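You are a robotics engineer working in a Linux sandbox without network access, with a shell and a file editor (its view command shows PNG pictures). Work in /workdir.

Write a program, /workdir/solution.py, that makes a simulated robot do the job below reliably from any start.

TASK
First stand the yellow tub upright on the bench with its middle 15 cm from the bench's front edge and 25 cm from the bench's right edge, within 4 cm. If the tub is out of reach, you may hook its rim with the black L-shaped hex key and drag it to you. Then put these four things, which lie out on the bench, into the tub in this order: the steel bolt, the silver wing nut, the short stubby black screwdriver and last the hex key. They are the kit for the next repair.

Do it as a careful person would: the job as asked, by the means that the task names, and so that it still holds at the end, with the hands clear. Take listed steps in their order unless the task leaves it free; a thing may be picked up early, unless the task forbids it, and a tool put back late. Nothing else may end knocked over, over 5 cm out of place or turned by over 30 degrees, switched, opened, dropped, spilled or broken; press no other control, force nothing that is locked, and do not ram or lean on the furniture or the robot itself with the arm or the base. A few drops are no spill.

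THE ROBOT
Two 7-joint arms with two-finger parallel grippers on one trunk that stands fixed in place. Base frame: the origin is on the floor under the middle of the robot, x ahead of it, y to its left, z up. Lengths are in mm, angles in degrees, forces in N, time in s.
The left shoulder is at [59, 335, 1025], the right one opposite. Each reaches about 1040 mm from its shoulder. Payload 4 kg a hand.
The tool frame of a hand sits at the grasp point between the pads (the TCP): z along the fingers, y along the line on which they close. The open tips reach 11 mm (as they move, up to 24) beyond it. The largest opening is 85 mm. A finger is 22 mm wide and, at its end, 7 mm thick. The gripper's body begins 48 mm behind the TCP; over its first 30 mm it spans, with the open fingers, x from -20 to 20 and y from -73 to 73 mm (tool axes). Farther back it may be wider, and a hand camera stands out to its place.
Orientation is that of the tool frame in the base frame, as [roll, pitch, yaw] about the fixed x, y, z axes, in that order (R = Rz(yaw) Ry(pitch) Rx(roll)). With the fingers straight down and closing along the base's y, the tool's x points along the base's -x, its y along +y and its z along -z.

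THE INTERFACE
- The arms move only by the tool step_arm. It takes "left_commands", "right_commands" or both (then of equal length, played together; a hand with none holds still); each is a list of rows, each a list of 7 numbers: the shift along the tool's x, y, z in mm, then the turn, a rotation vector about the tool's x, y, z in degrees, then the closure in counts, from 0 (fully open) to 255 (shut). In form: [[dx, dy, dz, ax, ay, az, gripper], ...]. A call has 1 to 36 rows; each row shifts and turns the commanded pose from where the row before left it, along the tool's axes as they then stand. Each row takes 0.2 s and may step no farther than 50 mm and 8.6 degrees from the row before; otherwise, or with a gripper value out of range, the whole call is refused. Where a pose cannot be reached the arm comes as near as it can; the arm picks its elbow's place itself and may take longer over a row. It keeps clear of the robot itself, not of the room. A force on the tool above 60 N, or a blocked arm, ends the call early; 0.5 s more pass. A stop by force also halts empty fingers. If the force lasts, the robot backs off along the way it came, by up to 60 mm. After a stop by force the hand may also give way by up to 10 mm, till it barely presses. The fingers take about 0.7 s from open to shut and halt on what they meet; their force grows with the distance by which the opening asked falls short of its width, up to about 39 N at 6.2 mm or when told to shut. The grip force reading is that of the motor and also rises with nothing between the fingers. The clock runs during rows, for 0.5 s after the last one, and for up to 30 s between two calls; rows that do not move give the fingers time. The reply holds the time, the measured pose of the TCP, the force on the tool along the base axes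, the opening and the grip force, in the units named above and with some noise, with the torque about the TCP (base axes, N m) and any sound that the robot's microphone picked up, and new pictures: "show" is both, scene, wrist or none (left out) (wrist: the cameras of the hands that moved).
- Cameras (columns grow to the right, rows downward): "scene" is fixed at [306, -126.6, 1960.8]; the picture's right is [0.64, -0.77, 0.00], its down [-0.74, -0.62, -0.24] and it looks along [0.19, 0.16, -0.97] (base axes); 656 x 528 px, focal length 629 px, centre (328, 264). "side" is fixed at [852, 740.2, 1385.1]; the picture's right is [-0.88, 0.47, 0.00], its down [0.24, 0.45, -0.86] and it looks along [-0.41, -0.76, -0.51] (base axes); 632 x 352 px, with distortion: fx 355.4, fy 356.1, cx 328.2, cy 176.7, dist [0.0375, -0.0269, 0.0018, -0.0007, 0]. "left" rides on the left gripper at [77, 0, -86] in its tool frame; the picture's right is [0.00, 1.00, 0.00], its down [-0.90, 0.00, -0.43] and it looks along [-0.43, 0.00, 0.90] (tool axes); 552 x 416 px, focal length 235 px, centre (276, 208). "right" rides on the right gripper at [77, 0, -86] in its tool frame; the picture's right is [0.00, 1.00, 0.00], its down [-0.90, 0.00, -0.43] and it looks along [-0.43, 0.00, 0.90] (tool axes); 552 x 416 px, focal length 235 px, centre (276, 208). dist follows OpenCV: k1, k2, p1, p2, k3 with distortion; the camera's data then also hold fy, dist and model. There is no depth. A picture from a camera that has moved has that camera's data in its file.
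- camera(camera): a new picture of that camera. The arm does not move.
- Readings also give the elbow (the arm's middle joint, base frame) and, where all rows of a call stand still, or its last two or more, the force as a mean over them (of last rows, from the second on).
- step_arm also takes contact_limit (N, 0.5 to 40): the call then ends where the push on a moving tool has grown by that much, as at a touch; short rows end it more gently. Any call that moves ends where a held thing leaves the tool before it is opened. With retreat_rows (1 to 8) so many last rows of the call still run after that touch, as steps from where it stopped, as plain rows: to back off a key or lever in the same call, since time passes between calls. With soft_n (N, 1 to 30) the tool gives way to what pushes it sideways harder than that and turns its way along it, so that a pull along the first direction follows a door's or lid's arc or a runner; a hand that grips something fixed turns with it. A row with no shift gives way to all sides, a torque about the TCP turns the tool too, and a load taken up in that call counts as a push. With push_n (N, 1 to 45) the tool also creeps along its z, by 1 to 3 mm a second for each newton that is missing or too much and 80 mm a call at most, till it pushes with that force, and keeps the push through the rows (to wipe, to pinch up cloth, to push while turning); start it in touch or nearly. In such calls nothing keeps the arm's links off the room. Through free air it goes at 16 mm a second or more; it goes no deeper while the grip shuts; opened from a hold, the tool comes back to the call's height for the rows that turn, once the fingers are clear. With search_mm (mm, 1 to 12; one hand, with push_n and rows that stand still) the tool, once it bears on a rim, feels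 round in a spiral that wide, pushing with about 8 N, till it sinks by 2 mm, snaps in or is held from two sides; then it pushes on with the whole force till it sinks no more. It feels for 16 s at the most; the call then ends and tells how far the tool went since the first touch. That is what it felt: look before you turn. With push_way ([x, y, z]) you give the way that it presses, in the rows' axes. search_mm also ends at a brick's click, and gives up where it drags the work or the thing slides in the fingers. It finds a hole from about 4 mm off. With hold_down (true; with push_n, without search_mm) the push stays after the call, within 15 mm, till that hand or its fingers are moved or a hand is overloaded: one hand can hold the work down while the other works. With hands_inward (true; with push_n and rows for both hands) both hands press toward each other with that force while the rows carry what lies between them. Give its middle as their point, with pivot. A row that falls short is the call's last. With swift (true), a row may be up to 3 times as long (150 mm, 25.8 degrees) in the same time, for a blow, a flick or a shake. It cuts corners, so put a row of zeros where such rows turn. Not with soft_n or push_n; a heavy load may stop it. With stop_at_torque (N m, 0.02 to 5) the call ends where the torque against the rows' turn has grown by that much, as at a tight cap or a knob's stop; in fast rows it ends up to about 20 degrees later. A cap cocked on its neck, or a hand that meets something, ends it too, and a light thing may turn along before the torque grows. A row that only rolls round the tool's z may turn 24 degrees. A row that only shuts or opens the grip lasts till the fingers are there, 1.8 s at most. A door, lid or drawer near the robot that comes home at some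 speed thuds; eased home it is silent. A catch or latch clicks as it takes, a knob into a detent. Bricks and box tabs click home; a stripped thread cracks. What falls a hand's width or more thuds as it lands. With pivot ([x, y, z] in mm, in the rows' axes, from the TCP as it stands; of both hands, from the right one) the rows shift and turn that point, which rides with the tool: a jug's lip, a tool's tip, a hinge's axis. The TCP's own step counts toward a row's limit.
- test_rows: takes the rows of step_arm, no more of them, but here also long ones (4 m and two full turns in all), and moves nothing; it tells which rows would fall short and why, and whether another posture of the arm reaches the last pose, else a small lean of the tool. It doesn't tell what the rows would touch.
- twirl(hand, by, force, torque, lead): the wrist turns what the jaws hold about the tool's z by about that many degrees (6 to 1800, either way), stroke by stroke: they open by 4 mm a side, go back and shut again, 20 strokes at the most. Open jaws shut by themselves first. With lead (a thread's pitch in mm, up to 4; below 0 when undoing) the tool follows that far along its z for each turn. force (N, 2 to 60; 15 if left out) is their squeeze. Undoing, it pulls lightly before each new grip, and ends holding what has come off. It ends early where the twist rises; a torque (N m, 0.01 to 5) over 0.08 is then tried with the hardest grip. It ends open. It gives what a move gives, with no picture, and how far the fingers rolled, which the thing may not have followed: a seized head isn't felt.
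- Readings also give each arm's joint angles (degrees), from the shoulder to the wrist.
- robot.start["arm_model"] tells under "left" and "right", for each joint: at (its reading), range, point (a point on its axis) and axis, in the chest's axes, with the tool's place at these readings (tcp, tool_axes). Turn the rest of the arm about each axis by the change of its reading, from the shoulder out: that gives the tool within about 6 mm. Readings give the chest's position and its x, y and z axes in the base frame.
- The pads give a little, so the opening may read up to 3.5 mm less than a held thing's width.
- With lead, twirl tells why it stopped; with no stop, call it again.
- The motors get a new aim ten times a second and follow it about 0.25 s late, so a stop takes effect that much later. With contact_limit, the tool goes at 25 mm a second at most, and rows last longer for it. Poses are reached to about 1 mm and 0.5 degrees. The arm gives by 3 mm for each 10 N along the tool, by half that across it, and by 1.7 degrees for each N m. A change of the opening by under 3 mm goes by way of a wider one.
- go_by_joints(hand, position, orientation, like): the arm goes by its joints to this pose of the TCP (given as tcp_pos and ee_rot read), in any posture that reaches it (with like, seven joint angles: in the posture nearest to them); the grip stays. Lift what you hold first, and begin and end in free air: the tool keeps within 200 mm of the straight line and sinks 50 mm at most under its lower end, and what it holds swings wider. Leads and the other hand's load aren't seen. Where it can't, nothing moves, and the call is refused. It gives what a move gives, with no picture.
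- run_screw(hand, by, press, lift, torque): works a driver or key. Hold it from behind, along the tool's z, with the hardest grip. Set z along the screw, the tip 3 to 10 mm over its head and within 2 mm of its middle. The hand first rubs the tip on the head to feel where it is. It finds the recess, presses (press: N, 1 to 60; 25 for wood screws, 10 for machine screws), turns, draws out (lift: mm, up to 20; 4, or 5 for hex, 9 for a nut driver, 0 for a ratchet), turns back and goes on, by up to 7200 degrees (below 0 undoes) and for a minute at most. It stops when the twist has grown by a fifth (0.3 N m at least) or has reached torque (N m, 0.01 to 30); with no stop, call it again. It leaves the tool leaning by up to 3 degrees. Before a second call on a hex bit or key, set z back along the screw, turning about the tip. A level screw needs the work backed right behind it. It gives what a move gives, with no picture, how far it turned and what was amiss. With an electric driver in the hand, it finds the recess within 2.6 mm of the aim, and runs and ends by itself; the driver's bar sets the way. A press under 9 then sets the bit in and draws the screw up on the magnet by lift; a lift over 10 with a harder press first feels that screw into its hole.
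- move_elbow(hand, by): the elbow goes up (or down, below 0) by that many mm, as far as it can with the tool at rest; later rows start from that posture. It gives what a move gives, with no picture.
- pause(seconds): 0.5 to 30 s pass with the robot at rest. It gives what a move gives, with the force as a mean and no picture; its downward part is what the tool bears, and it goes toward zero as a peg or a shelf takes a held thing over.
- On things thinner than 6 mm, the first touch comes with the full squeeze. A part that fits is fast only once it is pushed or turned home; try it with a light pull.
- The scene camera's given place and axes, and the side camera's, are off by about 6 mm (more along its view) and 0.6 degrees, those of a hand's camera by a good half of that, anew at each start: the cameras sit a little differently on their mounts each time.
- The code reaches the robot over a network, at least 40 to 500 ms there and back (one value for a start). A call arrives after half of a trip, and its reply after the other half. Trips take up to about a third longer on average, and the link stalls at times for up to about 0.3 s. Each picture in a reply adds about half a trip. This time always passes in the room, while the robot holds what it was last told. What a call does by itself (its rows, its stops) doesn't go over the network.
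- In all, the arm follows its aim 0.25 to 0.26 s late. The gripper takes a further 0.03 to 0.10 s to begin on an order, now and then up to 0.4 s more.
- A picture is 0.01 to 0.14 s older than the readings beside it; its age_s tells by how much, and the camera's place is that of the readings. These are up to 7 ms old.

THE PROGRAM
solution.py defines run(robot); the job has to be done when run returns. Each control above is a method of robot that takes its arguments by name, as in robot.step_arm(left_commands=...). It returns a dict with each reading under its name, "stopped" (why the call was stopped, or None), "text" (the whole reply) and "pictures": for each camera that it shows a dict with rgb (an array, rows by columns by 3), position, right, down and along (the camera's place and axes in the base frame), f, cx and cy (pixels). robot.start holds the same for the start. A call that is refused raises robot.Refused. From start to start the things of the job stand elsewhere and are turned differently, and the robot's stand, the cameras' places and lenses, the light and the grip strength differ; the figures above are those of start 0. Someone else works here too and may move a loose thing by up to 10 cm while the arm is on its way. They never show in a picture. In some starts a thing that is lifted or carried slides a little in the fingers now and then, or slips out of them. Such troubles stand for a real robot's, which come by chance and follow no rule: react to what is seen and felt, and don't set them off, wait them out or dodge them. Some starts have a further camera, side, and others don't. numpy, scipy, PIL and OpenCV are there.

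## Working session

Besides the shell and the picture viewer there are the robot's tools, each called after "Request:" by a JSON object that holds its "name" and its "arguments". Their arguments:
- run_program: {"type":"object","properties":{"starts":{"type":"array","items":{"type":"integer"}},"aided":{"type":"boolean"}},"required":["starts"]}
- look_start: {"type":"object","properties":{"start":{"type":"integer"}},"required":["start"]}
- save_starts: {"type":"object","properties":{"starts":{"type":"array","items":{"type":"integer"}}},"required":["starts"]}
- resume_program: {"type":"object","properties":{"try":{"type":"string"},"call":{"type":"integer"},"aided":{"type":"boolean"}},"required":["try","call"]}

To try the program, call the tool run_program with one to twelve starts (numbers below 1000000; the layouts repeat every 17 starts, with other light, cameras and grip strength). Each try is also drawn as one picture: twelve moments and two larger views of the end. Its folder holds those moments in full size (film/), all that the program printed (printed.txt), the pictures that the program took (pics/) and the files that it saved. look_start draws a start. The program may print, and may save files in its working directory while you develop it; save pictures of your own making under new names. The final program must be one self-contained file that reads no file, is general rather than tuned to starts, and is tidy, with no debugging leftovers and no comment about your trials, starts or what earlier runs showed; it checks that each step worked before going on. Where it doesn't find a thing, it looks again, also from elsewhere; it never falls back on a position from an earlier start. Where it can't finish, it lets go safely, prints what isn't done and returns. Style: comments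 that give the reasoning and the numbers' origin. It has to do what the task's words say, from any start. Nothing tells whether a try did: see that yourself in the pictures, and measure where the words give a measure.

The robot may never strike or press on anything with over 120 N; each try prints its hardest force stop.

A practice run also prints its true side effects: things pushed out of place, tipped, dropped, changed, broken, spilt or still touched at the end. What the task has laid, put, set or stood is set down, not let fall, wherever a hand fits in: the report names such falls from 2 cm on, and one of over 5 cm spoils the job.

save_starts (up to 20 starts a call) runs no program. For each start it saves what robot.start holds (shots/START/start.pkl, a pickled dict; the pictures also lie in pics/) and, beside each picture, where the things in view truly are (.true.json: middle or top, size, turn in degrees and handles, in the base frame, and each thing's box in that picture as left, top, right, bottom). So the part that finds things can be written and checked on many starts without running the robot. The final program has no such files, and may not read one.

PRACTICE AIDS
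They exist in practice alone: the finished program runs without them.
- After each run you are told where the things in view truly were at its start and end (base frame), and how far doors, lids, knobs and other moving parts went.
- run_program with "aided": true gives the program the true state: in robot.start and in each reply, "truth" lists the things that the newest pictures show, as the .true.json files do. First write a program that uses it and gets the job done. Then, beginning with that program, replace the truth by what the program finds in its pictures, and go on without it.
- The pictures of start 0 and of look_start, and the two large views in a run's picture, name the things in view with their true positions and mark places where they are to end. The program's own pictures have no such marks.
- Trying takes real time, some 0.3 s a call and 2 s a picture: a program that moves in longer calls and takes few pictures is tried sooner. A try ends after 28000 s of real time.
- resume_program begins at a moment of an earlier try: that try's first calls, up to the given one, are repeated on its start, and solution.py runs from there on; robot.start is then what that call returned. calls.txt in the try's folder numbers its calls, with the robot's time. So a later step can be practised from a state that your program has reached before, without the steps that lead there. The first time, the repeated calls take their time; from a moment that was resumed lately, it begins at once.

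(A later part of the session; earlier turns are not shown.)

View /workdir/v/a.png

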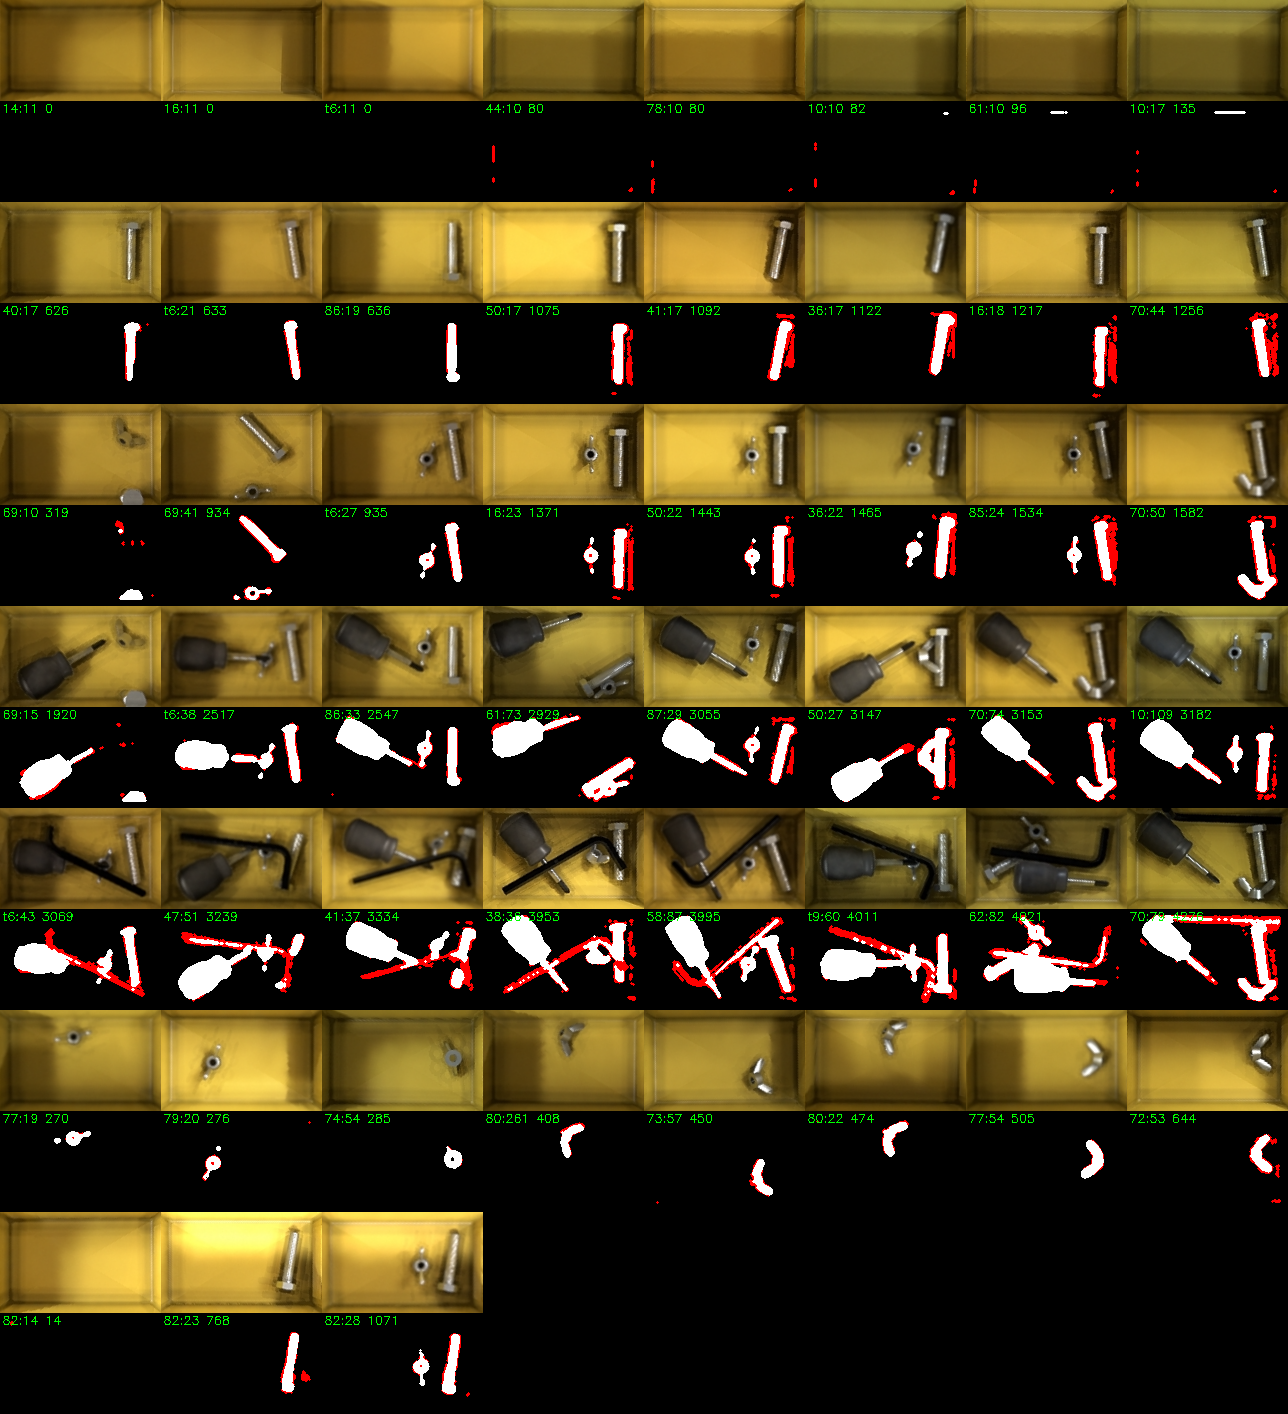

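```bash
cd /workdir && wc -l src/* && cat src/h_job.py
```

```text
  158 src/a_base.py
   62 src/b_bench.py
   80 src/c_tub.py
  212 src/d_things.py
  333 src/e_hand.py
   73 src/f_relief.py
  188 src/g_plans.py
  366 src/h_job.py
 1472 total


# ---------------------------------------------------------------------------------------------- the job

# Points in the bench's frame to look down on; each look covers a square of 340 mm.
CORNER_LOOKS = ((130, 110), (330, 130))
FURTHER_LOOKS = ((370, 350), (150, 350), (150, 600), (370, 600))
WIDE_SEARCH = [(x, y) for y in (30, 240, 460, 680, 900) for x in (60, 250, 440)]
FAR, CLOSE = 330, 235  # the camera's distance for a search, and the least that keeps the hand at travelling height
# The tub's leeway round its goal: half of the task's tolerance, or enough to get at a thing that lies right there.
AT_GOAL, ASIDE = 20, 120


class Job:
    def __init__(self, robot):
        self.robot = robot
        self.hands = [Hand(robot, side) for side in SHOULDERS]
        self.bench = self.tub = None
        self.scene_offset = np.zeros(3)
        self.clutter = np.full(MAP.shape[:2], -1, np.float32)
        self.contents = np.zeros(TUB_CELLS.shape[:2], bool)
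        self.leads = {kind: [] for kind in KIT}  # the best first
        self.landings = {}  # for each thing, where it last left the fingers and the cells on which it may have landed
        self.failed_grasps = []
        self.tub_is_level = self.tub_stands = False
        self.to_pack = list(KIT)
        self.contents_before = None  # kept while the next thing has left the fingers over the tub, but is not seen
        self.tub_shifts = 0

    def heights(self, clutter):
        """A map of the clutter with the tub and the drawers added."""
        heights = with_tub(clutter, self.tub, self.contents)
        heights[self.bench.to_local(MAP)[..., 0] > DRAWERS] = 400
        return heights

    def park(self, but=None):
        for hand in self.hands:
            if hand is not but:
                hand.park()

    # ------------------------------------------------------------------ looking

    def scene(self):
        view = View(self.robot.camera(camera="scene")["pictures"]["scene"], [TRUNK_PLATE])
        view.eye += self.scene_offset
        return view

    def look_at(self, place, height, span):
        """A view of a place from the hand that suits it best, or None if neither can get there."""
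        options = [(viewpoint(hand.side, at_z(place, BENCH_Z + height), span), hand) for hand in self.hands]
        options = [(found[0] + 2 * hand.parked, found[1], hand) for found, hand in options if found]
        if not options:
            return None
        _, pose, hand = min(options, key=lambda option: option[0])
        self.park(but=hand)
        hand.travel(pose)
        hand.open_to(OPEN)
        view = hand.look()
        if self.bench:
            note_clutter(self.clutter, view, self.bench, place, 0.6 * span)
        return view

    def sweep(self, places):
        """Views from afar of those of some places that are in reach, as (view, place)."""
        return [(view, place) for place in places if (view := self.look_at(place, 0, FAR))]

    def spot_tub(self):
        """The tub as the scene camera sees it, and that view. If the parked hands hide it, they go farther back."""
        self.park()
        tub, misfit = fit_tub(view := self.scene())
        if misfit > 6:  # two of that camera's pixels are 4 mm
            for hand in self.hands:
                hand.travel(replace(hand.pose, x=80, y=hand.pose.y * 1.25, yaw=hand.pose.yaw * 1.8))
            tub, misfit = fit_tub(view := self.scene())
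        if tub is None:
            raise Unfinished("the tub is nowhere to be seen")
        return tub, view

    def survey(self):
        """Finds the bench, the tub and leads to the things.

        The scene camera suggests corners, and a hand's camera tells which one is real and where exactly.
        """
        spotted, scene = self.spot_tub()
        checked = []
        for guess in guess_corners(scene, spotted.xy):
            looks = self.sweep(guess.to_base(CORNER_LOOKS))
            if len(looks) == len(CORNER_LOOKS):
                checked.append((*refine_corner([view for view, _ in looks], guess), looks))
                if checked[-1][1] > 100:  # other edges at the bench's height add up to less than that
                    break
        bench, support, looks = max(checked, key=lambda check: check[1], default=(None, 0, []))
        if support < 60:
            raise Setback("the bench's edges are not clear")
        looks += self.sweep(bench.to_base(FURTHER_LOOKS))
        self.bench, _ = refine_corner([view for view, _ in looks], bench)
        for view, place in looks:
            note_clutter(self.clutter, view, self.bench, place, 0.6 * FAR)
        for kind in KIT:
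            self.note_leads(kind, looks)
        self.tub = spotted
        self.look_into_tub()
        if distance(self.tub.xy, spotted.xy) < 40:  # more would not be the scene camera's error
            self.scene_offset[:2] = self.tub.xy - spotted.xy

    def note_leads(self, kind, looks, area=None):
        found = [lead for view, place in looks
                 for lead in leads_in(limited_to(area, view), self.bench, kind, place, 170, 2)]
        leads = []
        for lead in sorted(found, key=lambda lead: -lead.margin):
            # From afar a true likeness can be 0.2 short of sure. Parts of other jobs lie under the drawers.
            in_range = lead.margin > -0.25 and self.bench.to_local(lead.frame.xy)[0] < DRAWERS - 70
            if in_range and all(distance(lead.frame.xy, other.frame.xy) > 50 for other in leads):
                leads.append(lead)
        self.leads[kind] = leads[:5]

    def look_into_tub(self):
        """Measures the tub's frame and its contents from above its middle, following it if it was moved."""
        for _ in range(4):
            view = self.look_at(self.tub.xy, TUB_HEIGHT / 2, CLOSE + 15)
            if view is None:
                raise Unfinished("the tub is out of reach")
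            tub, misfit = fit_tub(view)
            if tub is None:
                self.tub, _ = self.spot_tub()
            elif distance(tub.xy, self.tub.xy) > 30 or misfit > ASKEW_MISFIT:
                self.tub = tub
            else:
                self.tub, self.tub_is_level = with_notch_ahead(view, tub), misfit < LEVEL_MISFIT
                self.contents = tub_contents(view, self.tub)
                return
        raise Setback("the tub was not seen standing upright")

    def failures_at(self, place):
        return sum(distance(place, grasp.position) < 40 for grasp in self.failed_grasps)

    def examine(self, kind, place, area=None):
        """The best lead to a thing round a place, seen from right above it; None if that is out of reach."""
        for _ in range(3):
            view = self.look_at(place, kind.plane, CLOSE)
            if view is None:
                return None
            view = limited_to(area, view)
            lead = max(leads_in(view, self.bench, kind, place, 120, 1), key=lambda lead: lead.margin)
            if distance(lead.frame.xy, place) < 35 or lead.margin < -DOUBT_IF_NEW:
                break
            place = lead.frame.xy
        # A thing at the very edge shows best with the floor beyond taken in, unless something dark stands there.
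        fits = [sightings(view, self.bench, lead.kind, lead.frame.xy, 5, 1, lead.frame, inset)[0] for inset in (5, -25)]
        lead = max(fits, key=lambda fit: fit.likeness)
        frame = replace(lead.frame, yaw=wing_direction(view, lead.frame)) if lead.kind is NUT else lead.frame
        # Each grasp that has failed there adds to the doubt that it is the thing at all.
        return Lead(lead.likeness - 0.02 * self.failures_at(frame.xy), lead.kind, frame)

    def find(self, kind):
        """The best lead to a thing, or None. If none of the old ones is surely it, the whole bench is searched.

        A thing that has fallen may lie so that it matches badly. It is also sought where it may have landed, leaving
        out all that lay there before, so that a weaker likeness can be trusted.
        """
        nowhere = ([], None)
        examined = []
        for places, area in (nowhere, self.landings.get(kind, nowhere), (self.bench.to_base(WIDE_SEARCH), None)):
            if len(places):
                self.note_leads(kind, self.sweep(places), area)
            while self.leads[kind]:
                lead = self.examine(kind, self.leads[kind].pop(0).frame.xy, area)
                if lead and lead.margin > 0:
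                    return lead
                if lead and lead.margin > -(DOUBT if area is None else DOUBT_IF_NEW):
                    examined.append(lead)
        return max(examined, key=lambda lead: lead.margin, default=None)

    # ------------------------------------------------------------------ handling

    def untried(self, plans):
        """Grasps in order of cost, with those like one that has failed put back."""
        def repeats(grasp):
            return sum(distance(grasp.position, failed.position) < 12 and abs(wrap(grasp.yaw - failed.yaw)) < 30
                       for failed in self.failed_grasps)

        return sorted((replace(plan, cost=plan.cost + 6 * repeats(plan.grasp)) for plan in plans),
                      key=lambda plan: plan.cost)

    def approach(self, plan, z):
        """Comes down on a grasp as far as z. The opening is set high up, and the lowering stops at a touch."""
        self.park(but=plan.hand)
        self.failed_grasps.append(plan.grasp)  # until it has worked
        plan.hand.travel(plan.grasp.at(TRAVEL_Z))
        plan.hand.open_to(plan.opening)
        if plan.hand.lower(plan.grasp.at(z)) > 4:
            raise Setback("the fingers met something on the way down")

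    def things_near(self, place):
        """A close look at each thing to be packed that may be in the way of a tub at a place, or of a hand on it."""
        leads = {kind: self.examine(kind, lead.frame.xy) for kind in self.to_pack for lead in self.leads[kind][:1]
                 if distance(lead.frame.xy, place) < 240}
        return {kind: lead for kind, lead in leads.items() if lead and lead.margin > -DOUBT}

    def move_tub(self, leeway=AT_GOAL):
        """Stands the tub at its goal, first clearing a thing of the kit away if that leaves no room for it."""
        goal = self.bench.to_base(GOAL)
        near = self.things_near(goal)
        things = np.vstack([np.empty((0, 3))] + [lead.frame.to_base(underside(lead.kind)) for lead in near.values()])
        places = tub_places(self.bench, self.clutter, things, leeway)
        if not places:
            if not near:
                raise Unfinished("something that is not of the kit lies at the tub's place")
            return self.fetch(min(near, key=lambda kind: distance(near[kind].frame.xy, goal)), into_tub=False)
        plan = plan_tub(self.untried(tub_grasps(self.hands, self.tub, self.heights(self.clutter))), self.tub, places)
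        if plan is None:
            raise Unfinished("no hand can take the tub to its place")
        hand = plan.hand
        self.approach(plan, plan.grasp.z)
        if not tub_is_seen_at(hand.look(), self.tub):
            raise Setback("the tub is no longer where it was")
        hand.grip(plan.load)
        self.failed_grasps.pop()
        held = plan.grasp.frame.to_local(self.tub.xy), self.tub.yaw - plan.grasp.yaw
        try:
            # Held by one wall it hangs askew by 7 mm, and it may slide down by as much as it was lifted before.
            hand.carry(carrying_way(hand, plan.release, self.bench, self.clutter, lift=12, clearance=24))
            # The touch ends the way down. If the tub stood askew it is held up to 25 mm deeper than planned.
            hand.set_down(plan.release.at(plan.release.z - 25))
        finally:
            self.tub = Frame(*hand.pose.frame.to_base(held[0]), hand.pose.yaw + held[1])

    def may_shift_tub(self):
        """Whether the tub, although at its goal, may be stood afresh once more. That must not go on for ever."""
        self.tub_shifts += 1
        return self.tub_shifts <= 4

    def plan_fetch(self, kind, thing, others):
        """The best of the likeliest grasps once the way into the tub is counted in; None if there is no grasp."""
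        # If need be the safety margins are given up, and the fingers' sense of touch has to do.
        for clutter in (others, cv2.erode(others, disc(2))):
            heights = self.heights(clutter)
            grasps = self.untried(thing_grasps(self.hands, kind, thing, heights))
            if grasps:
                return min((with_release(plan, kind, self.tub, heights) for plan in grasps[:8]),
                           key=lambda plan: plan.cost)
        return None

    def pick_up(self, kind, thing, plan):
        """Grips a thing, after a last look from 25 mm above the grasp in case it was moved meanwhile.

        If it has been found at the same place again after a failure, the fingers decide and not that look.
        """
        first_try = not self.failures_at(thing.xy)
        self.approach(plan, plan.grasp.z + 25)
        view = plan.hand.look()
        here, nearby = (sightings(view, self.bench, kind, thing.xy, half, like=thing)[0].likeness for half in (5, 100))
        if first_try and here < max(0.25, 0.75 * nearby):
            raise Setback(f"the {kind.name} is no longer where it was")
        if plan.hand.lower(plan.grasp.at(plan.grasp.z - 1)) > kind.tips[1] - kind.tips[0] + 3:
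            raise Setback("the fingers met something on the way down")
        if tub_has_left(self.scene(), self.tub):
            raise Setback("the tub is no longer where it was")
        plan.hand.grip(plan.load)
        self.failed_grasps.pop()

    def deliver(self, plan, into_tub):
        """Sets a held thing down in the tub. Failing that it goes back on the bench, to be taken afresh."""
        def carry_to(goal):
            # The lift alone clears the bolt and the nut, in case they are not on the map.
            hand.carry(carrying_way(hand, goal, self.bench, heights, lift=22, clearance=12))

        hand, heights = plan.hand, self.heights(self.clutter)
        try:
            if into_tub and plan.release:
                carry_to(plan.release)
                if not tub_is_seen_at(hand.look(), self.tub):
                    raise Setback("the tub is no longer where it was")
                hand.set_down(plan.release, plan.highest)
        finally:
            if hand.load:
                spot = free_spot(hand, self.bench, heights)
                carry_to(spot)
                hand.set_down(spot)

    def fetch(self, kind, into_tub=True):
        """Takes a thing from the bench into the tub, or else to a place that suits that better."""
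        lead = self.find(kind)
        # A thing that lies under or on others covers little more of the floor, so it must also be gone from the bench.
        if lead is None and into_tub and self.newly_covered() > kind.area / 4:
            return self.tick_off()
        self.contents_before = None
        if lead is None:
            raise Unfinished(f"the {kind.name} is nowhere to be seen")
        self.leads[kind].insert(0, lead)
        others = without(self.clutter, lead.kind, lead.frame)
        plan = self.plan_fetch(lead.kind, lead.frame, others)
        if plan is None and self.may_shift_tub():
            return self.move_tub(AT_GOAL if into_tub else ASIDE)
        if plan is None:
            raise Unfinished(f"there is no room for the fingers at the {kind.name}")
        self.pick_up(lead.kind, lead.frame, plan)
        self.clutter = others
        try:
            self.deliver(plan, into_tub)
        finally:
            last_held = plan.hand.pose.frame
            self.leads[kind].insert(0, replace(lead, frame=last_held))
            # Things roll by up to 170 mm. The 2 cells keep off the fringes of what else is there.
            near = np.linalg.norm(MAP - last_held.xy, axis=-1) < 170
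            self.landings[kind] = [last_held.xy], shrink(self.clutter == 0, 2) & near
            if into_tub and (np.abs(self.tub.to_local(last_held.xy)) < TUB_OUTSIDE + 20).all():
                self.contents_before = self.contents

    # ------------------------------------------------------------------ the loop

    def newly_covered(self):
        """How many mm2 of the tub's floor were bare before a thing left the fingers over it, and are not now."""
        return 0 if self.contents_before is None else np.sum(self.contents & ~grow(self.contents_before, 2))

    def tick_off(self):
        print(f"The {self.to_pack.pop(0).name} is in the tub.")
        self.contents_before = None

    def step(self):
        """Looks at the tub, does the first thing that is still open, and tells whether all is done."""
        if self.tub is None:
            self.survey()
        else:
            self.look_into_tub()
            # What was there before may only have rolled, so the covered area must also have grown as a whole.
            if self.newly_covered() and self.contents.sum() - self.contents_before.sum() > self.to_pack[0].area:
                self.tick_off()
        self.tub_stands = distance(self.tub.xy, self.bench.to_base(GOAL)) < GOAL_SLACK
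        if not self.tub_stands or (not self.tub_is_level and self.may_shift_tub()):
            self.move_tub()
        elif self.to_pack:
            self.fetch(self.to_pack[0])
        else:
            self.park()
            return not tub_has_left(self.scene(), self.tub)
        return False

    def let_go(self):
        for hand in self.hands:
            hand.let_go()

    def run(self):
        for _ in range(30):  # six steps are needed; the rest is for setbacks
            try:
                self.let_go()
                if self.step():
                    return
            except Setback as setback:
                print(f"Looking again, because {setback}.")
        raise Unfinished("there were too many setbacks")


def run(robot):
    job = Job(robot)
    try:
        job.run()
        print("The tub stands at its place with the kit in it.")
    except (Unfinished, robot.Refused) as reason:
        open_steps = ["standing the tub"] * (not job.tub_stands) + [f"packing the {kind.name}" for kind in job.to_pack]
        print(f"Not done, because {reason}: {', '.join(open_steps) or 'the last check'}.")
        for finish in (job.let_go, job.park):
            try:
                finish()
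            except (Setback, robot.Refused) as setback:
                print(f"While clearing the hands, {setback}.")
```

```bash
cd /workdir && cat src/c_tub.py
```

```text
# ---------------------------------------------------------------------------------------------- the tub
# The tub's frame has its origin at the middle and x toward the end with the notch and the label.

TUB_OUTSIDE = np.array([78.5, 49.0])  # half sizes at the rim
TUB_INSIDE = np.array([75.0, 46.0])
TUB_HEIGHT, TUB_FLOOR = 70.0, 3.5
NOTCH_HALF_WIDTH, NOTCH_HEIGHT = 37.0, 40.0
LEDGE = 7.0  # it stands out from the inside of the wall opposite the notch
TUB_CORNERS = np.vstack([box((-78.5, 78.5), (-49, 49), [BENCH_Z + TUB_HEIGHT]), box((-76, 76), (-47, 47), [BENCH_Z])])
LEVEL_MISFIT, ASKEW_MISFIT = 3, 14  # its outline fits within 2 mm, or within 12 if it has come down on something
TUB_CELLS = lattice(np.arange(-80, 81), np.arange(-50, 51))  # the 1 mm lattice on which its contents are kept


def tub_blob(view):
    """The largest yellow area, with the pieces that things in front of it cut off; None if there is none."""
    count, labels, stats, _ = cv2.connectedComponentsWithStats(grow(view.yellow, 2).astype(np.uint8))
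    areas = stats[1:, cv2.CC_STAT_AREA]
    if count < 2 or areas.max() < 300:  # the whole tub covers 1000 px or more even for the scene camera
        return None
    return view.yellow & np.isin(labels, 1 + np.flatnonzero(areas > 0.2 * areas.max()))


def tub_outline(view):
    """The pixels on the tub's outline, without its dents (notch, contents) and the cuts by fingers or border."""
    blob = tub_blob(view)
    if blob is None:
        return np.empty((0, 2))
    contour = np.vstack(cv2.findContours(blob.astype(np.uint8), cv2.RETR_EXTERNAL, cv2.CHAIN_APPROX_NONE)[0])[:, 0]
    uncut = ndimage.binary_erosion(view.clear, iterations=3)[contour[:, 1], contour[:, 0]]
    contour = contour.astype(float)
    return contour[uncut & (hull_gap(contour, contour) > -2.5)]


def overshoot(view, outline, tub):
    """By how many mm each pixel of an outline lies outside that of an upright tub in this frame."""
    pixel = ((tub.x, tub.y, BENCH_Z + TUB_HEIGHT) - view.eye) @ view.axes[2] / view.focal
    return (hull_gap(view.pixels(tub.to_base(TUB_CORNERS)), outline) + 0.5) * pixel  # pixel middles lie inside


def fit_tub(view):
    """The frame of an upright tub that best explains the yellow outline, but for half a turn, and the misfit."""
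    outline = tub_outline(view)
    if len(outline) < 40:
        return None, np.inf
    middle = view.on_plane((outline.min(0) + outline.max(0)) / 2, BENCH_Z + TUB_HEIGHT / 2)
    fits = [optimize.least_squares(lambda pose: overshoot(view, outline, Frame(*pose)), [*middle[:2], yaw],
                                   loss="soft_l1") for yaw in range(0, 180, 30)]
    best = min(fits, key=lambda fit: fit.cost)
    return Frame(*best.x), np.percentile(np.abs(best.fun), 75)


def tub_is_seen_at(view, tub):
    """Whether a hand's camera sees the tub in this frame. A shift too small to show here is left to the touch."""
    outline = tub_outline(view)
    return len(outline) >= 40 and np.percentile(np.abs(overshoot(view, outline, tub)), 80) < ASKEW_MISFIT


def tub_has_left(scene, tub):
    """Whether the scene camera sees yellow far from where the tub should be. An arm in the way cannot cause that."""
    outline = tub_outline(scene)
    return len(outline) >= 40 and np.percentile(overshoot(scene, outline, tub), 90) > 25


def with_notch_ahead(view, tub):
    """Of the two end walls in a view from above, the one with less yellow in its upper part has the notch."""
    wall = box([77.5], np.arange(-30, 31, 3), BENCH_Z + np.arange(NOTCH_HEIGHT + 5, TUB_HEIGHT - 2, 2))[None]
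    ahead, behind = (view.sample(view.yellow, tub.to_base(wall * (end, 1, 1))).mean() for end in (1, -1))
    return tub if ahead < behind else replace(tub, yaw=wrap(tub.yaw + 180))


def tub_contents(view, tub):
    """The cells of the tub's floor that are covered, from a view straight down into it."""
    red, _, blue = np.moveaxis(blur(view.sample(view.rgb, at_z(tub.to_base(TUB_CELLS), BENCH_Z + 12)), 0.7), 2, 0)
    floor = (np.abs(TUB_CELLS) < TUB_INSIDE - 1).all(-1)
    # A shadow keeps the yellow's share of blue, while steel and black plastic have far more of it.
    blueness = (blue + 1) / (red + 1)
    foreign = (blueness > np.percentile(blueness[floor], 35) + 0.2) | (red < 0.17 * np.percentile(red[floor], 65))
    return grow(shrink(foreign & floor, 1), 1)
```

```bash
cd /workdir && cat src/a_base.py src/b_bench.py src/d_things.py
```

```text
"""Stand the yellow tub at its place on the bench and pack the repair kit into it.

Lengths are in mm, angles in degrees, forces in N. Every place comes from the pictures of the run itself; the
constants are the sizes of the robot, the bench and the things, and the limits given with the robot's interface.

The job is a loop: look at the tub, do the first step that is still open, look again. A thing that was moved or
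that slipped from the fingers thus only costs another turn of the loop.
"""
import copy
import functools
import itertools
from dataclasses import dataclass, replace

import cv2
import numpy as np
from scipy import ndimage, optimize
from scipy.spatial.transform import Rotation

BENCH_Z = 800.0  # the bench top above the floor; "height" below means above the bench top
GOAL = (150, 250)  # the tub's middle from the front edge and from the right edge, as the task gives it
GOAL_SLACK = 30  # the task allows 40; the rest covers errors in finding the edges and the tub


class Unfinished(Exception):
    """The job cannot be carried further."""


class Setback(Exception):
    """A step went wrong; the job goes on from a fresh look."""


# ---------------------------------------------------------------------------------------------- geometry

def unit(angle):
    return np.array([np.cos(np.radians(angle)), np.sin(np.radians(angle))])


def heading(vector):
    return float(np.degrees(np.arctan2(vector[1], vector[0])))


def wrap(angle):
    return (angle + 180) % 360 - 180


def distance(a, b):
    return float(np.hypot(a[0] - b[0], a[1] - b[1]))


def lattice(xs, ys):
    """All pairs (x, y), as an array with a row for each y and a column for each x."""
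    return np.stack(np.meshgrid(xs, ys), -1).astype(float)


def box(xs, ys, zs):
    """All triples (x, y, z) as a list: the corners of a box if two values are given for each."""
    return np.array(list(itertools.product(xs, ys, zs)), float)


def at_z(points, z):
    points = np.asarray(points, float)
    return np.concatenate([points, np.broadcast_to(z, points.shape[:-1])[..., None]], -1)


@dataclass(frozen=True)
class Frame:
    """A place and a turn on the bench. With flip -1 its y is mirrored, for a thing on its other side."""
    x: float
    y: float
    yaw: float = 0.0
    flip: int = 1

    @property
    def xy(self):
        return np.array([self.x, self.y], float)

    @property
    def axes(self):
        return np.array([unit(self.yaw), self.flip * unit(self.yaw + 90)])

    def to_base(self, points):
        """Points of this frame in the base frame; a third coordinate is passed on."""
        out = np.array(points, float)
        out[..., :2] = out[..., :2] @ self.axes + self.xy
        return out

    def to_local(self, points):
        out = np.array(points, float)
        out[..., :2] = (out[..., :2] - self.xy) @ self.axes.T
        return out


def stroke_gap(stroke, points):
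    """The distance of points from a round-ended stroke (x0, y0, x1, y1, width, ...), below 0 inside it."""
    start, end = np.array(stroke[:2], float), np.array(stroke[2:4], float)
    share = np.clip((points - start) @ (end - start) / max(np.sum((end - start) ** 2), 1e-9), 0, 1)
    return np.linalg.norm(points - start - share[..., None] * (end - start), axis=-1) - stroke[4] / 2


def hull_gap(corners, points):
    """How far points lie outside the convex outline of some corners, below 0 inside it."""
    start = corners[cv2.convexHull(corners.astype(np.float32), returnPoints=False).ravel()]
    edge = np.roll(start, -1, 0) - start
    outward = edge[:, ::-1] * (1, -1) / np.linalg.norm(edge, axis=1, keepdims=True)
    return (points @ outward.T - (start * outward).sum(1)).max(-1)


# ---------------------------------------------------------------------------------------------- pictures

def disc(radius):
    size = 2 * int(round(radius)) + 1
    return cv2.getStructuringElement(cv2.MORPH_ELLIPSE, (size, size))


def grow(mask, radius):
    return cv2.dilate(mask.astype(np.uint8), disc(radius)) > 0


def shrink(mask, radius):
    return cv2.erode(mask.astype(np.uint8), disc(radius)) > 0


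def blur(image, sigma):
    return cv2.GaussianBlur(image.astype(np.float32), (0, 0), sigma)


class View:
    """A picture with its camera. `covers` are boxes round those parts of the robot that are in the picture."""

    def __init__(self, picture, covers=(), offset=(0, 0, 0)):
        self.rgb = np.asarray(picture["rgb"], np.float32)
        self.axes = np.array([picture["right"], picture["down"], picture["along"]], float)
        self.eye = np.array(picture["position"], float) + np.asarray(offset) @ self.axes
        self.focal = picture["f"]
        self.centre = np.array([picture["cx"], picture["cy"]]) - 0.5  # OpenCV counts from a pixel's middle
        self.clear = np.ones(self.rgb.shape[:2], np.uint8)
        for corners in covers:
            cv2.fillConvexPoly(self.clear, cv2.convexHull(self.pixels(corners).round().astype(np.int32)), 0)
        # Differences of the logarithm do not depend on the light's strength; the 8 tames the grain in black.
        self.log_grey = np.log(self.rgb.mean(2) + 8)
        # The tub has far less blue than green, under any colour cast, and its green is about 0.8 of its red.
        red, green, blue = np.moveaxis(blur(self.rgb, 0.7), 2, 0)
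        self.yellow = (blue < 0.7 * green - 6) & (green > 0.62 * red) & (green < 1.05 * red) & (self.clear > 0)

    def pixels(self, points):
        seen = (np.asarray(points, float) - self.eye) @ self.axes.T
        return self.focal * seen[..., :2] / np.maximum(seen[..., 2:], 1.0) + self.centre

    def on_plane(self, pixels, z):
        rays = at_z((np.asarray(pixels, float) - self.centre) / self.focal, 1.0) @ self.axes
        return self.eye + rays * (z - self.eye[2]) / np.minimum(rays[..., 2:], -0.05)

    def sample(self, image, points):
        """What an image of this view's size shows at a 2-D array of points in the base frame."""
        return cv2.remap(image.astype(np.float32), self.pixels(points).astype(np.float32), None, cv2.INTER_LINEAR)

    def shows(self, points):
        return self.sample(self.clear, points) > 0.99


# ---------------------------------------------------------------------------------------------- the bench
# The bench's frame has its origin at the front right corner, x into the bench and y along the front edge.

TRUNK_PLATE = box((-130, 180), (-485, 485), (660, 780))  # the plate under the arms has edges like a bench's


def edge_marks(view, frame, xs, ys):
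    """How clearly (0 to 1) an edge runs along a frame's y, and along its x, at each point of a lattice."""
    points = at_z(frame.to_base(lattice(xs, ys)), BENCH_Z)
    seen = shrink(view.shows(points), 3)
    slope_y, slope_x = np.abs(np.gradient(blur(view.sample(view.log_grey, points), 0.8)))
    marks = []
    for across, along, window in ((slope_x, slope_y, (1, 5)), (slope_y, slope_x, (5, 1))):
        # Only the crest of a slope counts, so soft shadows leave no mark. Bench and floor are so alike that
        # a crest of 1.5 % must count in full.
        crest = (across - ndimage.minimum_filter(across, window)) * (across >= ndimage.maximum_filter(across, window))
        marks.append(np.clip((crest - 2 * along) / 0.015, 0, 1) * seen)
    return ndimage.maximum_filter1d(marks[0], 3, 1), ndimage.maximum_filter1d(marks[1], 3, 0)


def guess_corners(view, tub):
    """Up to four likely bench frames, the best first: two long edges at right angles with the tub inside."""
    def mean_ahead(marks, length, axis):
        return ndimage.uniform_filter1d(marks, length // step, axis, mode="constant", origin=-(length // step // 2))

    step = 5
    xs, ys = np.arange(-760, 400, step), np.arange(-600, 900, step)
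    guesses = []
    for yaw in np.arange(-60, 60.1, 1.0):
        frame = Frame(*tub, yaw)
        front, right = edge_marks(view, frame, xs, ys)
        between_robot_and_tub = (xs > frame.to_local([0, 0])[0] + 100) & (xs < -50)
        score = mean_ahead(front, 800, 0) * mean_ahead(right, 450, 1) * between_robot_and_tub * (ys < 0)[:, None]
        peaks = np.argwhere((score == ndimage.maximum_filter(score, 9)) & (score > 0.4 * score.max()))
        guesses += [(score[i, j], Frame(*frame.to_base([xs[j], ys[i]]), yaw)) for i, j in peaks]
    kept = []
    for _, frame in sorted(guesses, key=lambda guess: -guess[0]):
        if len(kept) < 4 and all(distance(frame.xy, other.xy) > 35 for other in kept):
            kept.append(frame)
    return kept


def refine_corner(views, guess):
    """The bench frame that hand views show near a guess, and the length seen of its less clear edge.

    The scene camera's error puts a guess up to 30 mm and 1.5 degrees off. An edge that is not at the bench's
    height lies elsewhere in each view, and so finds no support here.
    """
    step = 2
    xs, ys = np.arange(-40, 480, step), np.arange(-40, 750, step)
    near = slice(0, 80 // step)
    fits = []
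    for turn in np.arange(-2.5, 2.6, 0.25):
        frame = replace(guess, yaw=guess.yaw + turn)
        marks = [edge_marks(view, frame, xs, ys) for view in views]
        front = ndimage.gaussian_filter1d(np.mean([m[0][:, near].sum(0) for m in marks], 0), 0.7) * step
        right = ndimage.gaussian_filter1d(np.mean([m[1][near].sum(1) for m in marks], 0), 0.7) * step
        corner = Frame(*frame.to_base([xs[front.argmax()], ys[right.argmax()]]), frame.yaw)
        fits.append((front.max() + right.max(), corner, min(front.max(), right.max())))
    return max(fits, key=lambda fit: fit[0])[1:]


# ---------------------------------------------------------------------------------------------- the things

@dataclass(frozen=True)
class Grip:
    """A way to hold a thing. `angle` is that of the fingers' flat sides; they close across it."""
    x: float
    y: float
    angle: float
    width: float  # of the thing between the pads
    cost: float = 0.0
    slack: float = 2.0  # of that width: the pads give, and round things settle between them


@dataclass(frozen=True)
class Kind:
    """A thing as it lies on the bench, in its own frame. All sizes are measured in close top views of it."""
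    name: str
    body: tuple  # strokes (x0, y0, x1, y1, width, height of the underside)
    looks: tuple  # strokes (x0, y0, x1, y1, width, log of the brightness against the bench), painted in order
    plane: float  # the height at which it looks like that from all sides
    filters: tuple  # ways to compare it with a picture, which must all agree; see detail
    step: float  # of the lattice on which it is sought: a quarter of its finest telling feature
    sure: float  # likeness that the thing exceeds in a close look, and that nothing else on the bench comes near
    grips: tuple
    tips: tuple  # the fingertips' best height while they grip, and the greatest at which they still get hold
    area: float  # mm2 of the tub's floor that it newly covers at the least
    home: tuple  # where in the tub it is drawn to, so that room is left for what follows; y either way
    turns: int = 360  # the turn after which it looks the same again
    flips: tuple = (1,)
    toppled: tuple = ()  # other ways in which it can lie


@dataclass(frozen=True)
class Lead:
    """What may be a thing."""
    likeness: float
    kind: Kind
    frame: Frame

    @property
    def margin(self):
        return self.likeness - self.kind.sure


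# A bright thread between dark flanks. A black lead passes for one flank, so the thread must also match by itself.
# The head is too faint to tell the ends apart, so both count as wide.
BOLT = Kind("bolt", body=((-24, 0, 24, 0, 10, 0), (-24, -4, -24, 4, 10, 0), (24, -4, 24, 4, 10, 0)),
            looks=((-19, 0, 19, 0, 21, -0.4), (-23, 0, 23, 0, 6, 0.35)),
            plane=10, filters=((-0.7, 5, 0.6), (0, 5, 0)), step=1.5, sure=0.62,
            grips=(Grip(0, 0, 0, 10), Grip(0, 0, 90, 57, 8, 4)), tips=(1.5, 5), area=250, home=(75, 0), turns=180)
# After a fall the nut often lies on its side, as a V. Its wings then mostly mirror the lamps, but not from all sides,
# so one filter counts contrast of either sign. It turns between the pads till it bears on its hub or on its wings.
TOPPLED_NUT = Kind("wing nut", body=((-3, 4, 3, 4, 12, 0), (-15, -6, -7, 2, 8, 0), (15, -6, 7, 2, 8, 0)),
                   looks=((-16, -5.5, -7, 4, 13, -0.6), (16, -5.5, 7, 4, 13, -0.6), (-3, 7, 3, 7, 17, -0.5),
                          (-17, -6.5, -8, 2, 4, 0.65), (17, -6.5, 8, 2, 4, 0.65), (-3, 4, 3, 4, 7, -0.1)),
                   plane=5, filters=((-1.1, 3, 1), (-0.5, 1.5, 1, 2)), step=1.5, sure=0.57,
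                   grips=(Grip(0, 1, 0, 13, 0, 6), Grip(0, -5, 90, 37, 12, 4)), tips=(1, 3), area=100, home=(75, 0))
# A black hole in a bright ring. The wings are too thin to count here; see wing_direction.
NUT = replace(TOPPLED_NUT, body=((0, 0, 0, 0, 14, 0), (-17, 0, 17, 0, 4, 5)),
              looks=((0, 0, 0, 0, 26, -0.2), (0, 0, 0, 0, 19, -0.4), (0, 0, 0, 0, 12.5, 0.2), (0, 0, 0, 0, 6.5, -1.4)),
              plane=10, filters=((-1.5, 4, 1),), step=1, sure=0.57,
              grips=(Grip(0, 0, 0, 12.5, 0, 4), Grip(0, 0, 90, 38, 8, 4)), tips=(1.5, 5), turns=1,
              toppled=(TOPPLED_NUT,))
# It is taken by the shaft, because with the handle between them the fingers would not reach the tub's floor.
# It may lie level, with the shaft 16 mm high, or rest on its tip; the fingers go low enough for both.
SCREWDRIVER = Kind("screwdriver", body=((-32, 0, -26, 0, 34, 0), (-20, 0, -9, 0, 26, 3), (0, 0, 43, 0, 6, 3)),
                   looks=((-38, -7, -18, -7, 21, -0.85), (-38, 7, -18, 7, 21, -0.85), (-38, 0, -8, 0, 26, -0.8),
                          (1, -8, 1, 8, 10, -0.7), (-40, 0, 0, 0, 17, -0.6), (10, 0, 30, 0, 14, -0.25),
                          (9, 0, 29, 0, 4, 0.15), (33, 0, 42, 0, 6, -1.2)),
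                   plane=16, filters=((-1.5, 4, 0.3), (-1.5, 4, 1)), step=1.5, sure=0.55,
                   grips=(Grip(19, 0, 0, 6), Grip(-28, 0, 0, 35, 6, 4)), tips=(3, 7), area=600, home=(-75, 46))
# Its centre of mass is beside x = 12 of the long leg. Being 7 mm flat, it needs the tips right on the bench.
KEY_LEGS = ((-53, 0, 43, 0, 7.5), (43, 0, 50, 3, 7.5), (50, 3, 53, 10, 7.5), (53, 10, 53, 35, 7.5))
KEY = Kind("hex key", body=tuple(leg + (0,) for leg in KEY_LEGS), looks=tuple(leg + (-1.5,) for leg in KEY_LEGS),
           plane=5, filters=((-1.5, 4, 1),), step=2, sure=0.65,
           grips=(Grip(14, 0, 0, 8.5), Grip(-8, 0, 0, 8.5, 4), Grip(53, 27, 90, 8.5, 8)), tips=(0, 1),
           area=150, home=(0, 0), flips=(1, -1))
KIT = (BOLT, NUT, SCREWDRIVER, KEY)
# A likeness this far short of sure is still more than other things reach, or than marks in the bare bench do.
DOUBT, DOUBT_IF_NEW = 0.06, 0.2


def body_gap(kind, points):
    return np.min([stroke_gap(stroke, points) for stroke in kind.body], 0)


def underside(kind):
    """Points (x, y, z) 3 mm apart under a thing that lies on the bench, out to its outline or just beyond."""
    points = lattice(np.arange(-60, 61, 3), np.arange(-42, 43, 3)).reshape(-1, 2)
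    return np.vstack([at_z(points[stroke_gap(stroke, points) < 2], BENCH_Z + stroke[5]) for stroke in kind.body])


class Patch:
    """A square top view of the bench. `shade` is the log of the brightness against the bare bench around.

    What shows less than `inset` inside the bench's edges is ignored; they are known to 4 mm.
    """

    def __init__(self, view, bench, centre, half, height, step, inset=5):
        self.step = step
        span = np.arange(-half, half + step / 2, step)
        self.points = lattice(centre[0] + span, centre[1] + span)
        points = at_z(self.points, BENCH_Z + height)
        visible = view.shows(points) & ~self.tub_in(view, points)
        behind = view.on_plane(view.pixels(points), BENCH_Z)[..., :2]
        self.usable = visible & (bench.to_local(behind).min(-1) > inset)
        self.may_be_middle = shrink(visible, 3 / step) & (bench.to_local(self.points).min(-1) > -5)
        rgb, grey = view.sample(view.rgb, points), view.sample(view.log_grey, points)
        colour = np.log(rgb + 25) - np.log(rgb + 25).mean(2, keepdims=True)
        if self.usable.any():
            grey -= np.median(grey[self.usable])
            colour -= np.median(colour[self.usable], 0)
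        # The bare bench is the median over 84 mm, of which even the screwdriver fills only a quarter.
        coarse = cv2.resize(grey * self.usable, None, fx=step / 4, fy=step / 4, interpolation=cv2.INTER_AREA)
        level = cv2.medianBlur(np.clip(coarse * 80 + 128, 0, 255).astype(np.uint8), 21).astype(np.float32)
        shade = (grey - (cv2.resize(level, grey.shape) - 128) / 80) * self.usable
        # Bright areas wider than any of the steel things are mirror images of the lamps.
        glare = grow(shrink(shade > 0.13, 6 / step), 10 / step)
        self.shade = np.clip(shade, -1.5, np.where(glare, 0, 0.5)).astype(np.float32)
        self.tint = np.maximum(np.linalg.norm(blur(colour, 1), axis=2) - 0.12, 0) * self.usable

    @staticmethod
    def tub_in(view, points):
        """Where the tub, with its label and contents, hides the points."""
        blob = tub_blob(view)
        hidden = np.zeros(view.clear.shape, np.uint8)
        if blob is not None:
            cv2.fillConvexPoly(hidden, cv2.convexHull(np.argwhere(blob)[:, ::-1].astype(np.int32)), 1)
        return view.sample(grow(hidden, 3), points) > 0


def detail(shade, usable, step, darkest, sigma, share, spread=0):
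    """A shade, cut off at `darkest`, less a share of all in it that is broader than `sigma`.

    With a `spread` only the strength of the detail is kept, smoothed by that much, and not its sign.
    """
    shade = np.maximum(shade, darkest)
    fine = (shade - share * blur(shade, sigma / step) / np.maximum(blur(usable, sigma / step), 0.2)) * usable
    return blur(np.abs(fine), spread / step) if spread else fine


@functools.lru_cache(maxsize=None)
def template(kind, yaw, flip, step, way):
    """A thing's looks on a lattice, filtered like the picture, and the area in which nothing else should be."""
    margin = 14  # wide enough to take in the lead behind a plug
    size = max(np.hypot(*stroke[i:i + 2]) + stroke[4] / 2 + margin for stroke in kind.looks for i in (0, 2)) // step
    span = np.arange(-size, size + 1) * step
    points = Frame(0, 0, yaw, flip).to_local(lattice(span, span))
    shade, near = np.zeros(points.shape[:2]), np.zeros(points.shape[:2], bool)
    for stroke in kind.looks:
        gap = stroke_gap(stroke, points)
        shade += (stroke[5] - shade) * np.clip(0.5 - gap / step, 0, 1)
        near |= gap < margin
    return detail(blur(shade, 1), np.ones_like(shade), step, *way) * near, near.astype(np.float32)


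def likeness(patch, kind, yaws, flips):
    """For each point of a patch: how like the thing it is there (1 at most), and with which yaw and flip."""
    def correlate(image, kernel):
        return cv2.filter2D(image, -1, kernel, borderType=cv2.BORDER_CONSTANT)

    usable = patch.usable.astype(np.float32)
    details = [detail(patch.shade, usable, patch.step, *way) for way in kind.filters]
    energies = [(seen ** 2 + 4 * patch.tint ** 2).astype(np.float32) for seen in details]  # no thing has a colour
    best, turn = np.full(usable.shape, -1.0), np.zeros((*usable.shape, 2))
    for yaw, flip in itertools.product(yaws, flips):
        score = patch.may_be_middle
        for way, seen, energy in zip(kind.filters, details, energies):
            shade, near = template(kind, round(yaw) % 360, flip, patch.step, way)
            # Hidden parts are only partly excused, else any sliver at the rim of the view would match.
            expected = 0.7 * correlate(usable, shade ** 2) + 0.3 * np.sum(shade ** 2)
            match = 2 * correlate(seen, shade) / (correlate(energy, near) + expected)
            score = score * np.maximum(match, 0) ** (1 / len(details))
        turn[score > best] = yaw, flip
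        best = np.maximum(best, score)
    return best, turn


def sightings(view, bench, kind, centre, half, count=1, like=None, inset=5):
    """The best leads within `half` of a centre; with `like`, on a finer lattice and turned about like that frame."""
    step = kind.step if like is None else 1
    patch = Patch(view, bench, centre, half + 70, kind.plane, step, inset)  # 70 is more than half of any thing
    if like is None:
        score, turn = likeness(patch, kind, range(0, kind.turns, 6), kind.flips)
    else:
        score, turn = likeness(patch, kind, like.yaw + np.arange(-6, 7, 1.5) * (kind.turns > 1), [like.flip])
    score[np.abs(patch.points - centre[:2]).max(-1) > half] = -1
    found = []
    for _ in range(count):
        peak = np.unravel_index(score.argmax(), score.shape)
        found.append(Lead(float(score[peak]), kind, Frame(*patch.points[peak], turn[peak][0], int(turn[peak][1]))))
        score[np.linalg.norm(patch.points - patch.points[peak], axis=-1) < 40] = -1
    return found


def leads_in(view, bench, kind, centre, half, count):
    """The leads to a thing in all the ways in which it can lie."""
    return [lead for way in (kind, *kind.toppled) for lead in sightings(view, bench, way, centre, half, count)]


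def wing_direction(view, nut):
    """The yaw of the nut's wings. Their thin edges hardly show, but each ends in a glint, about 18 mm high."""
    radii = np.arange(12, 19.1, 0.5)
    wing = at_z(lattice(radii, (-3, 0, 3)), BENCH_Z + np.interp(radii, (6, 17), (11, 19)))

    def glint(yaw):
        left, middle, right = view.sample(view.log_grey, replace(nut, yaw=yaw).to_base(wing))
        return np.maximum(middle - np.maximum(left, right), 0).mean() + 0.002

    return max(range(0, 180, 3), key=lambda yaw: glint(yaw) * glint(yaw + 180))
```

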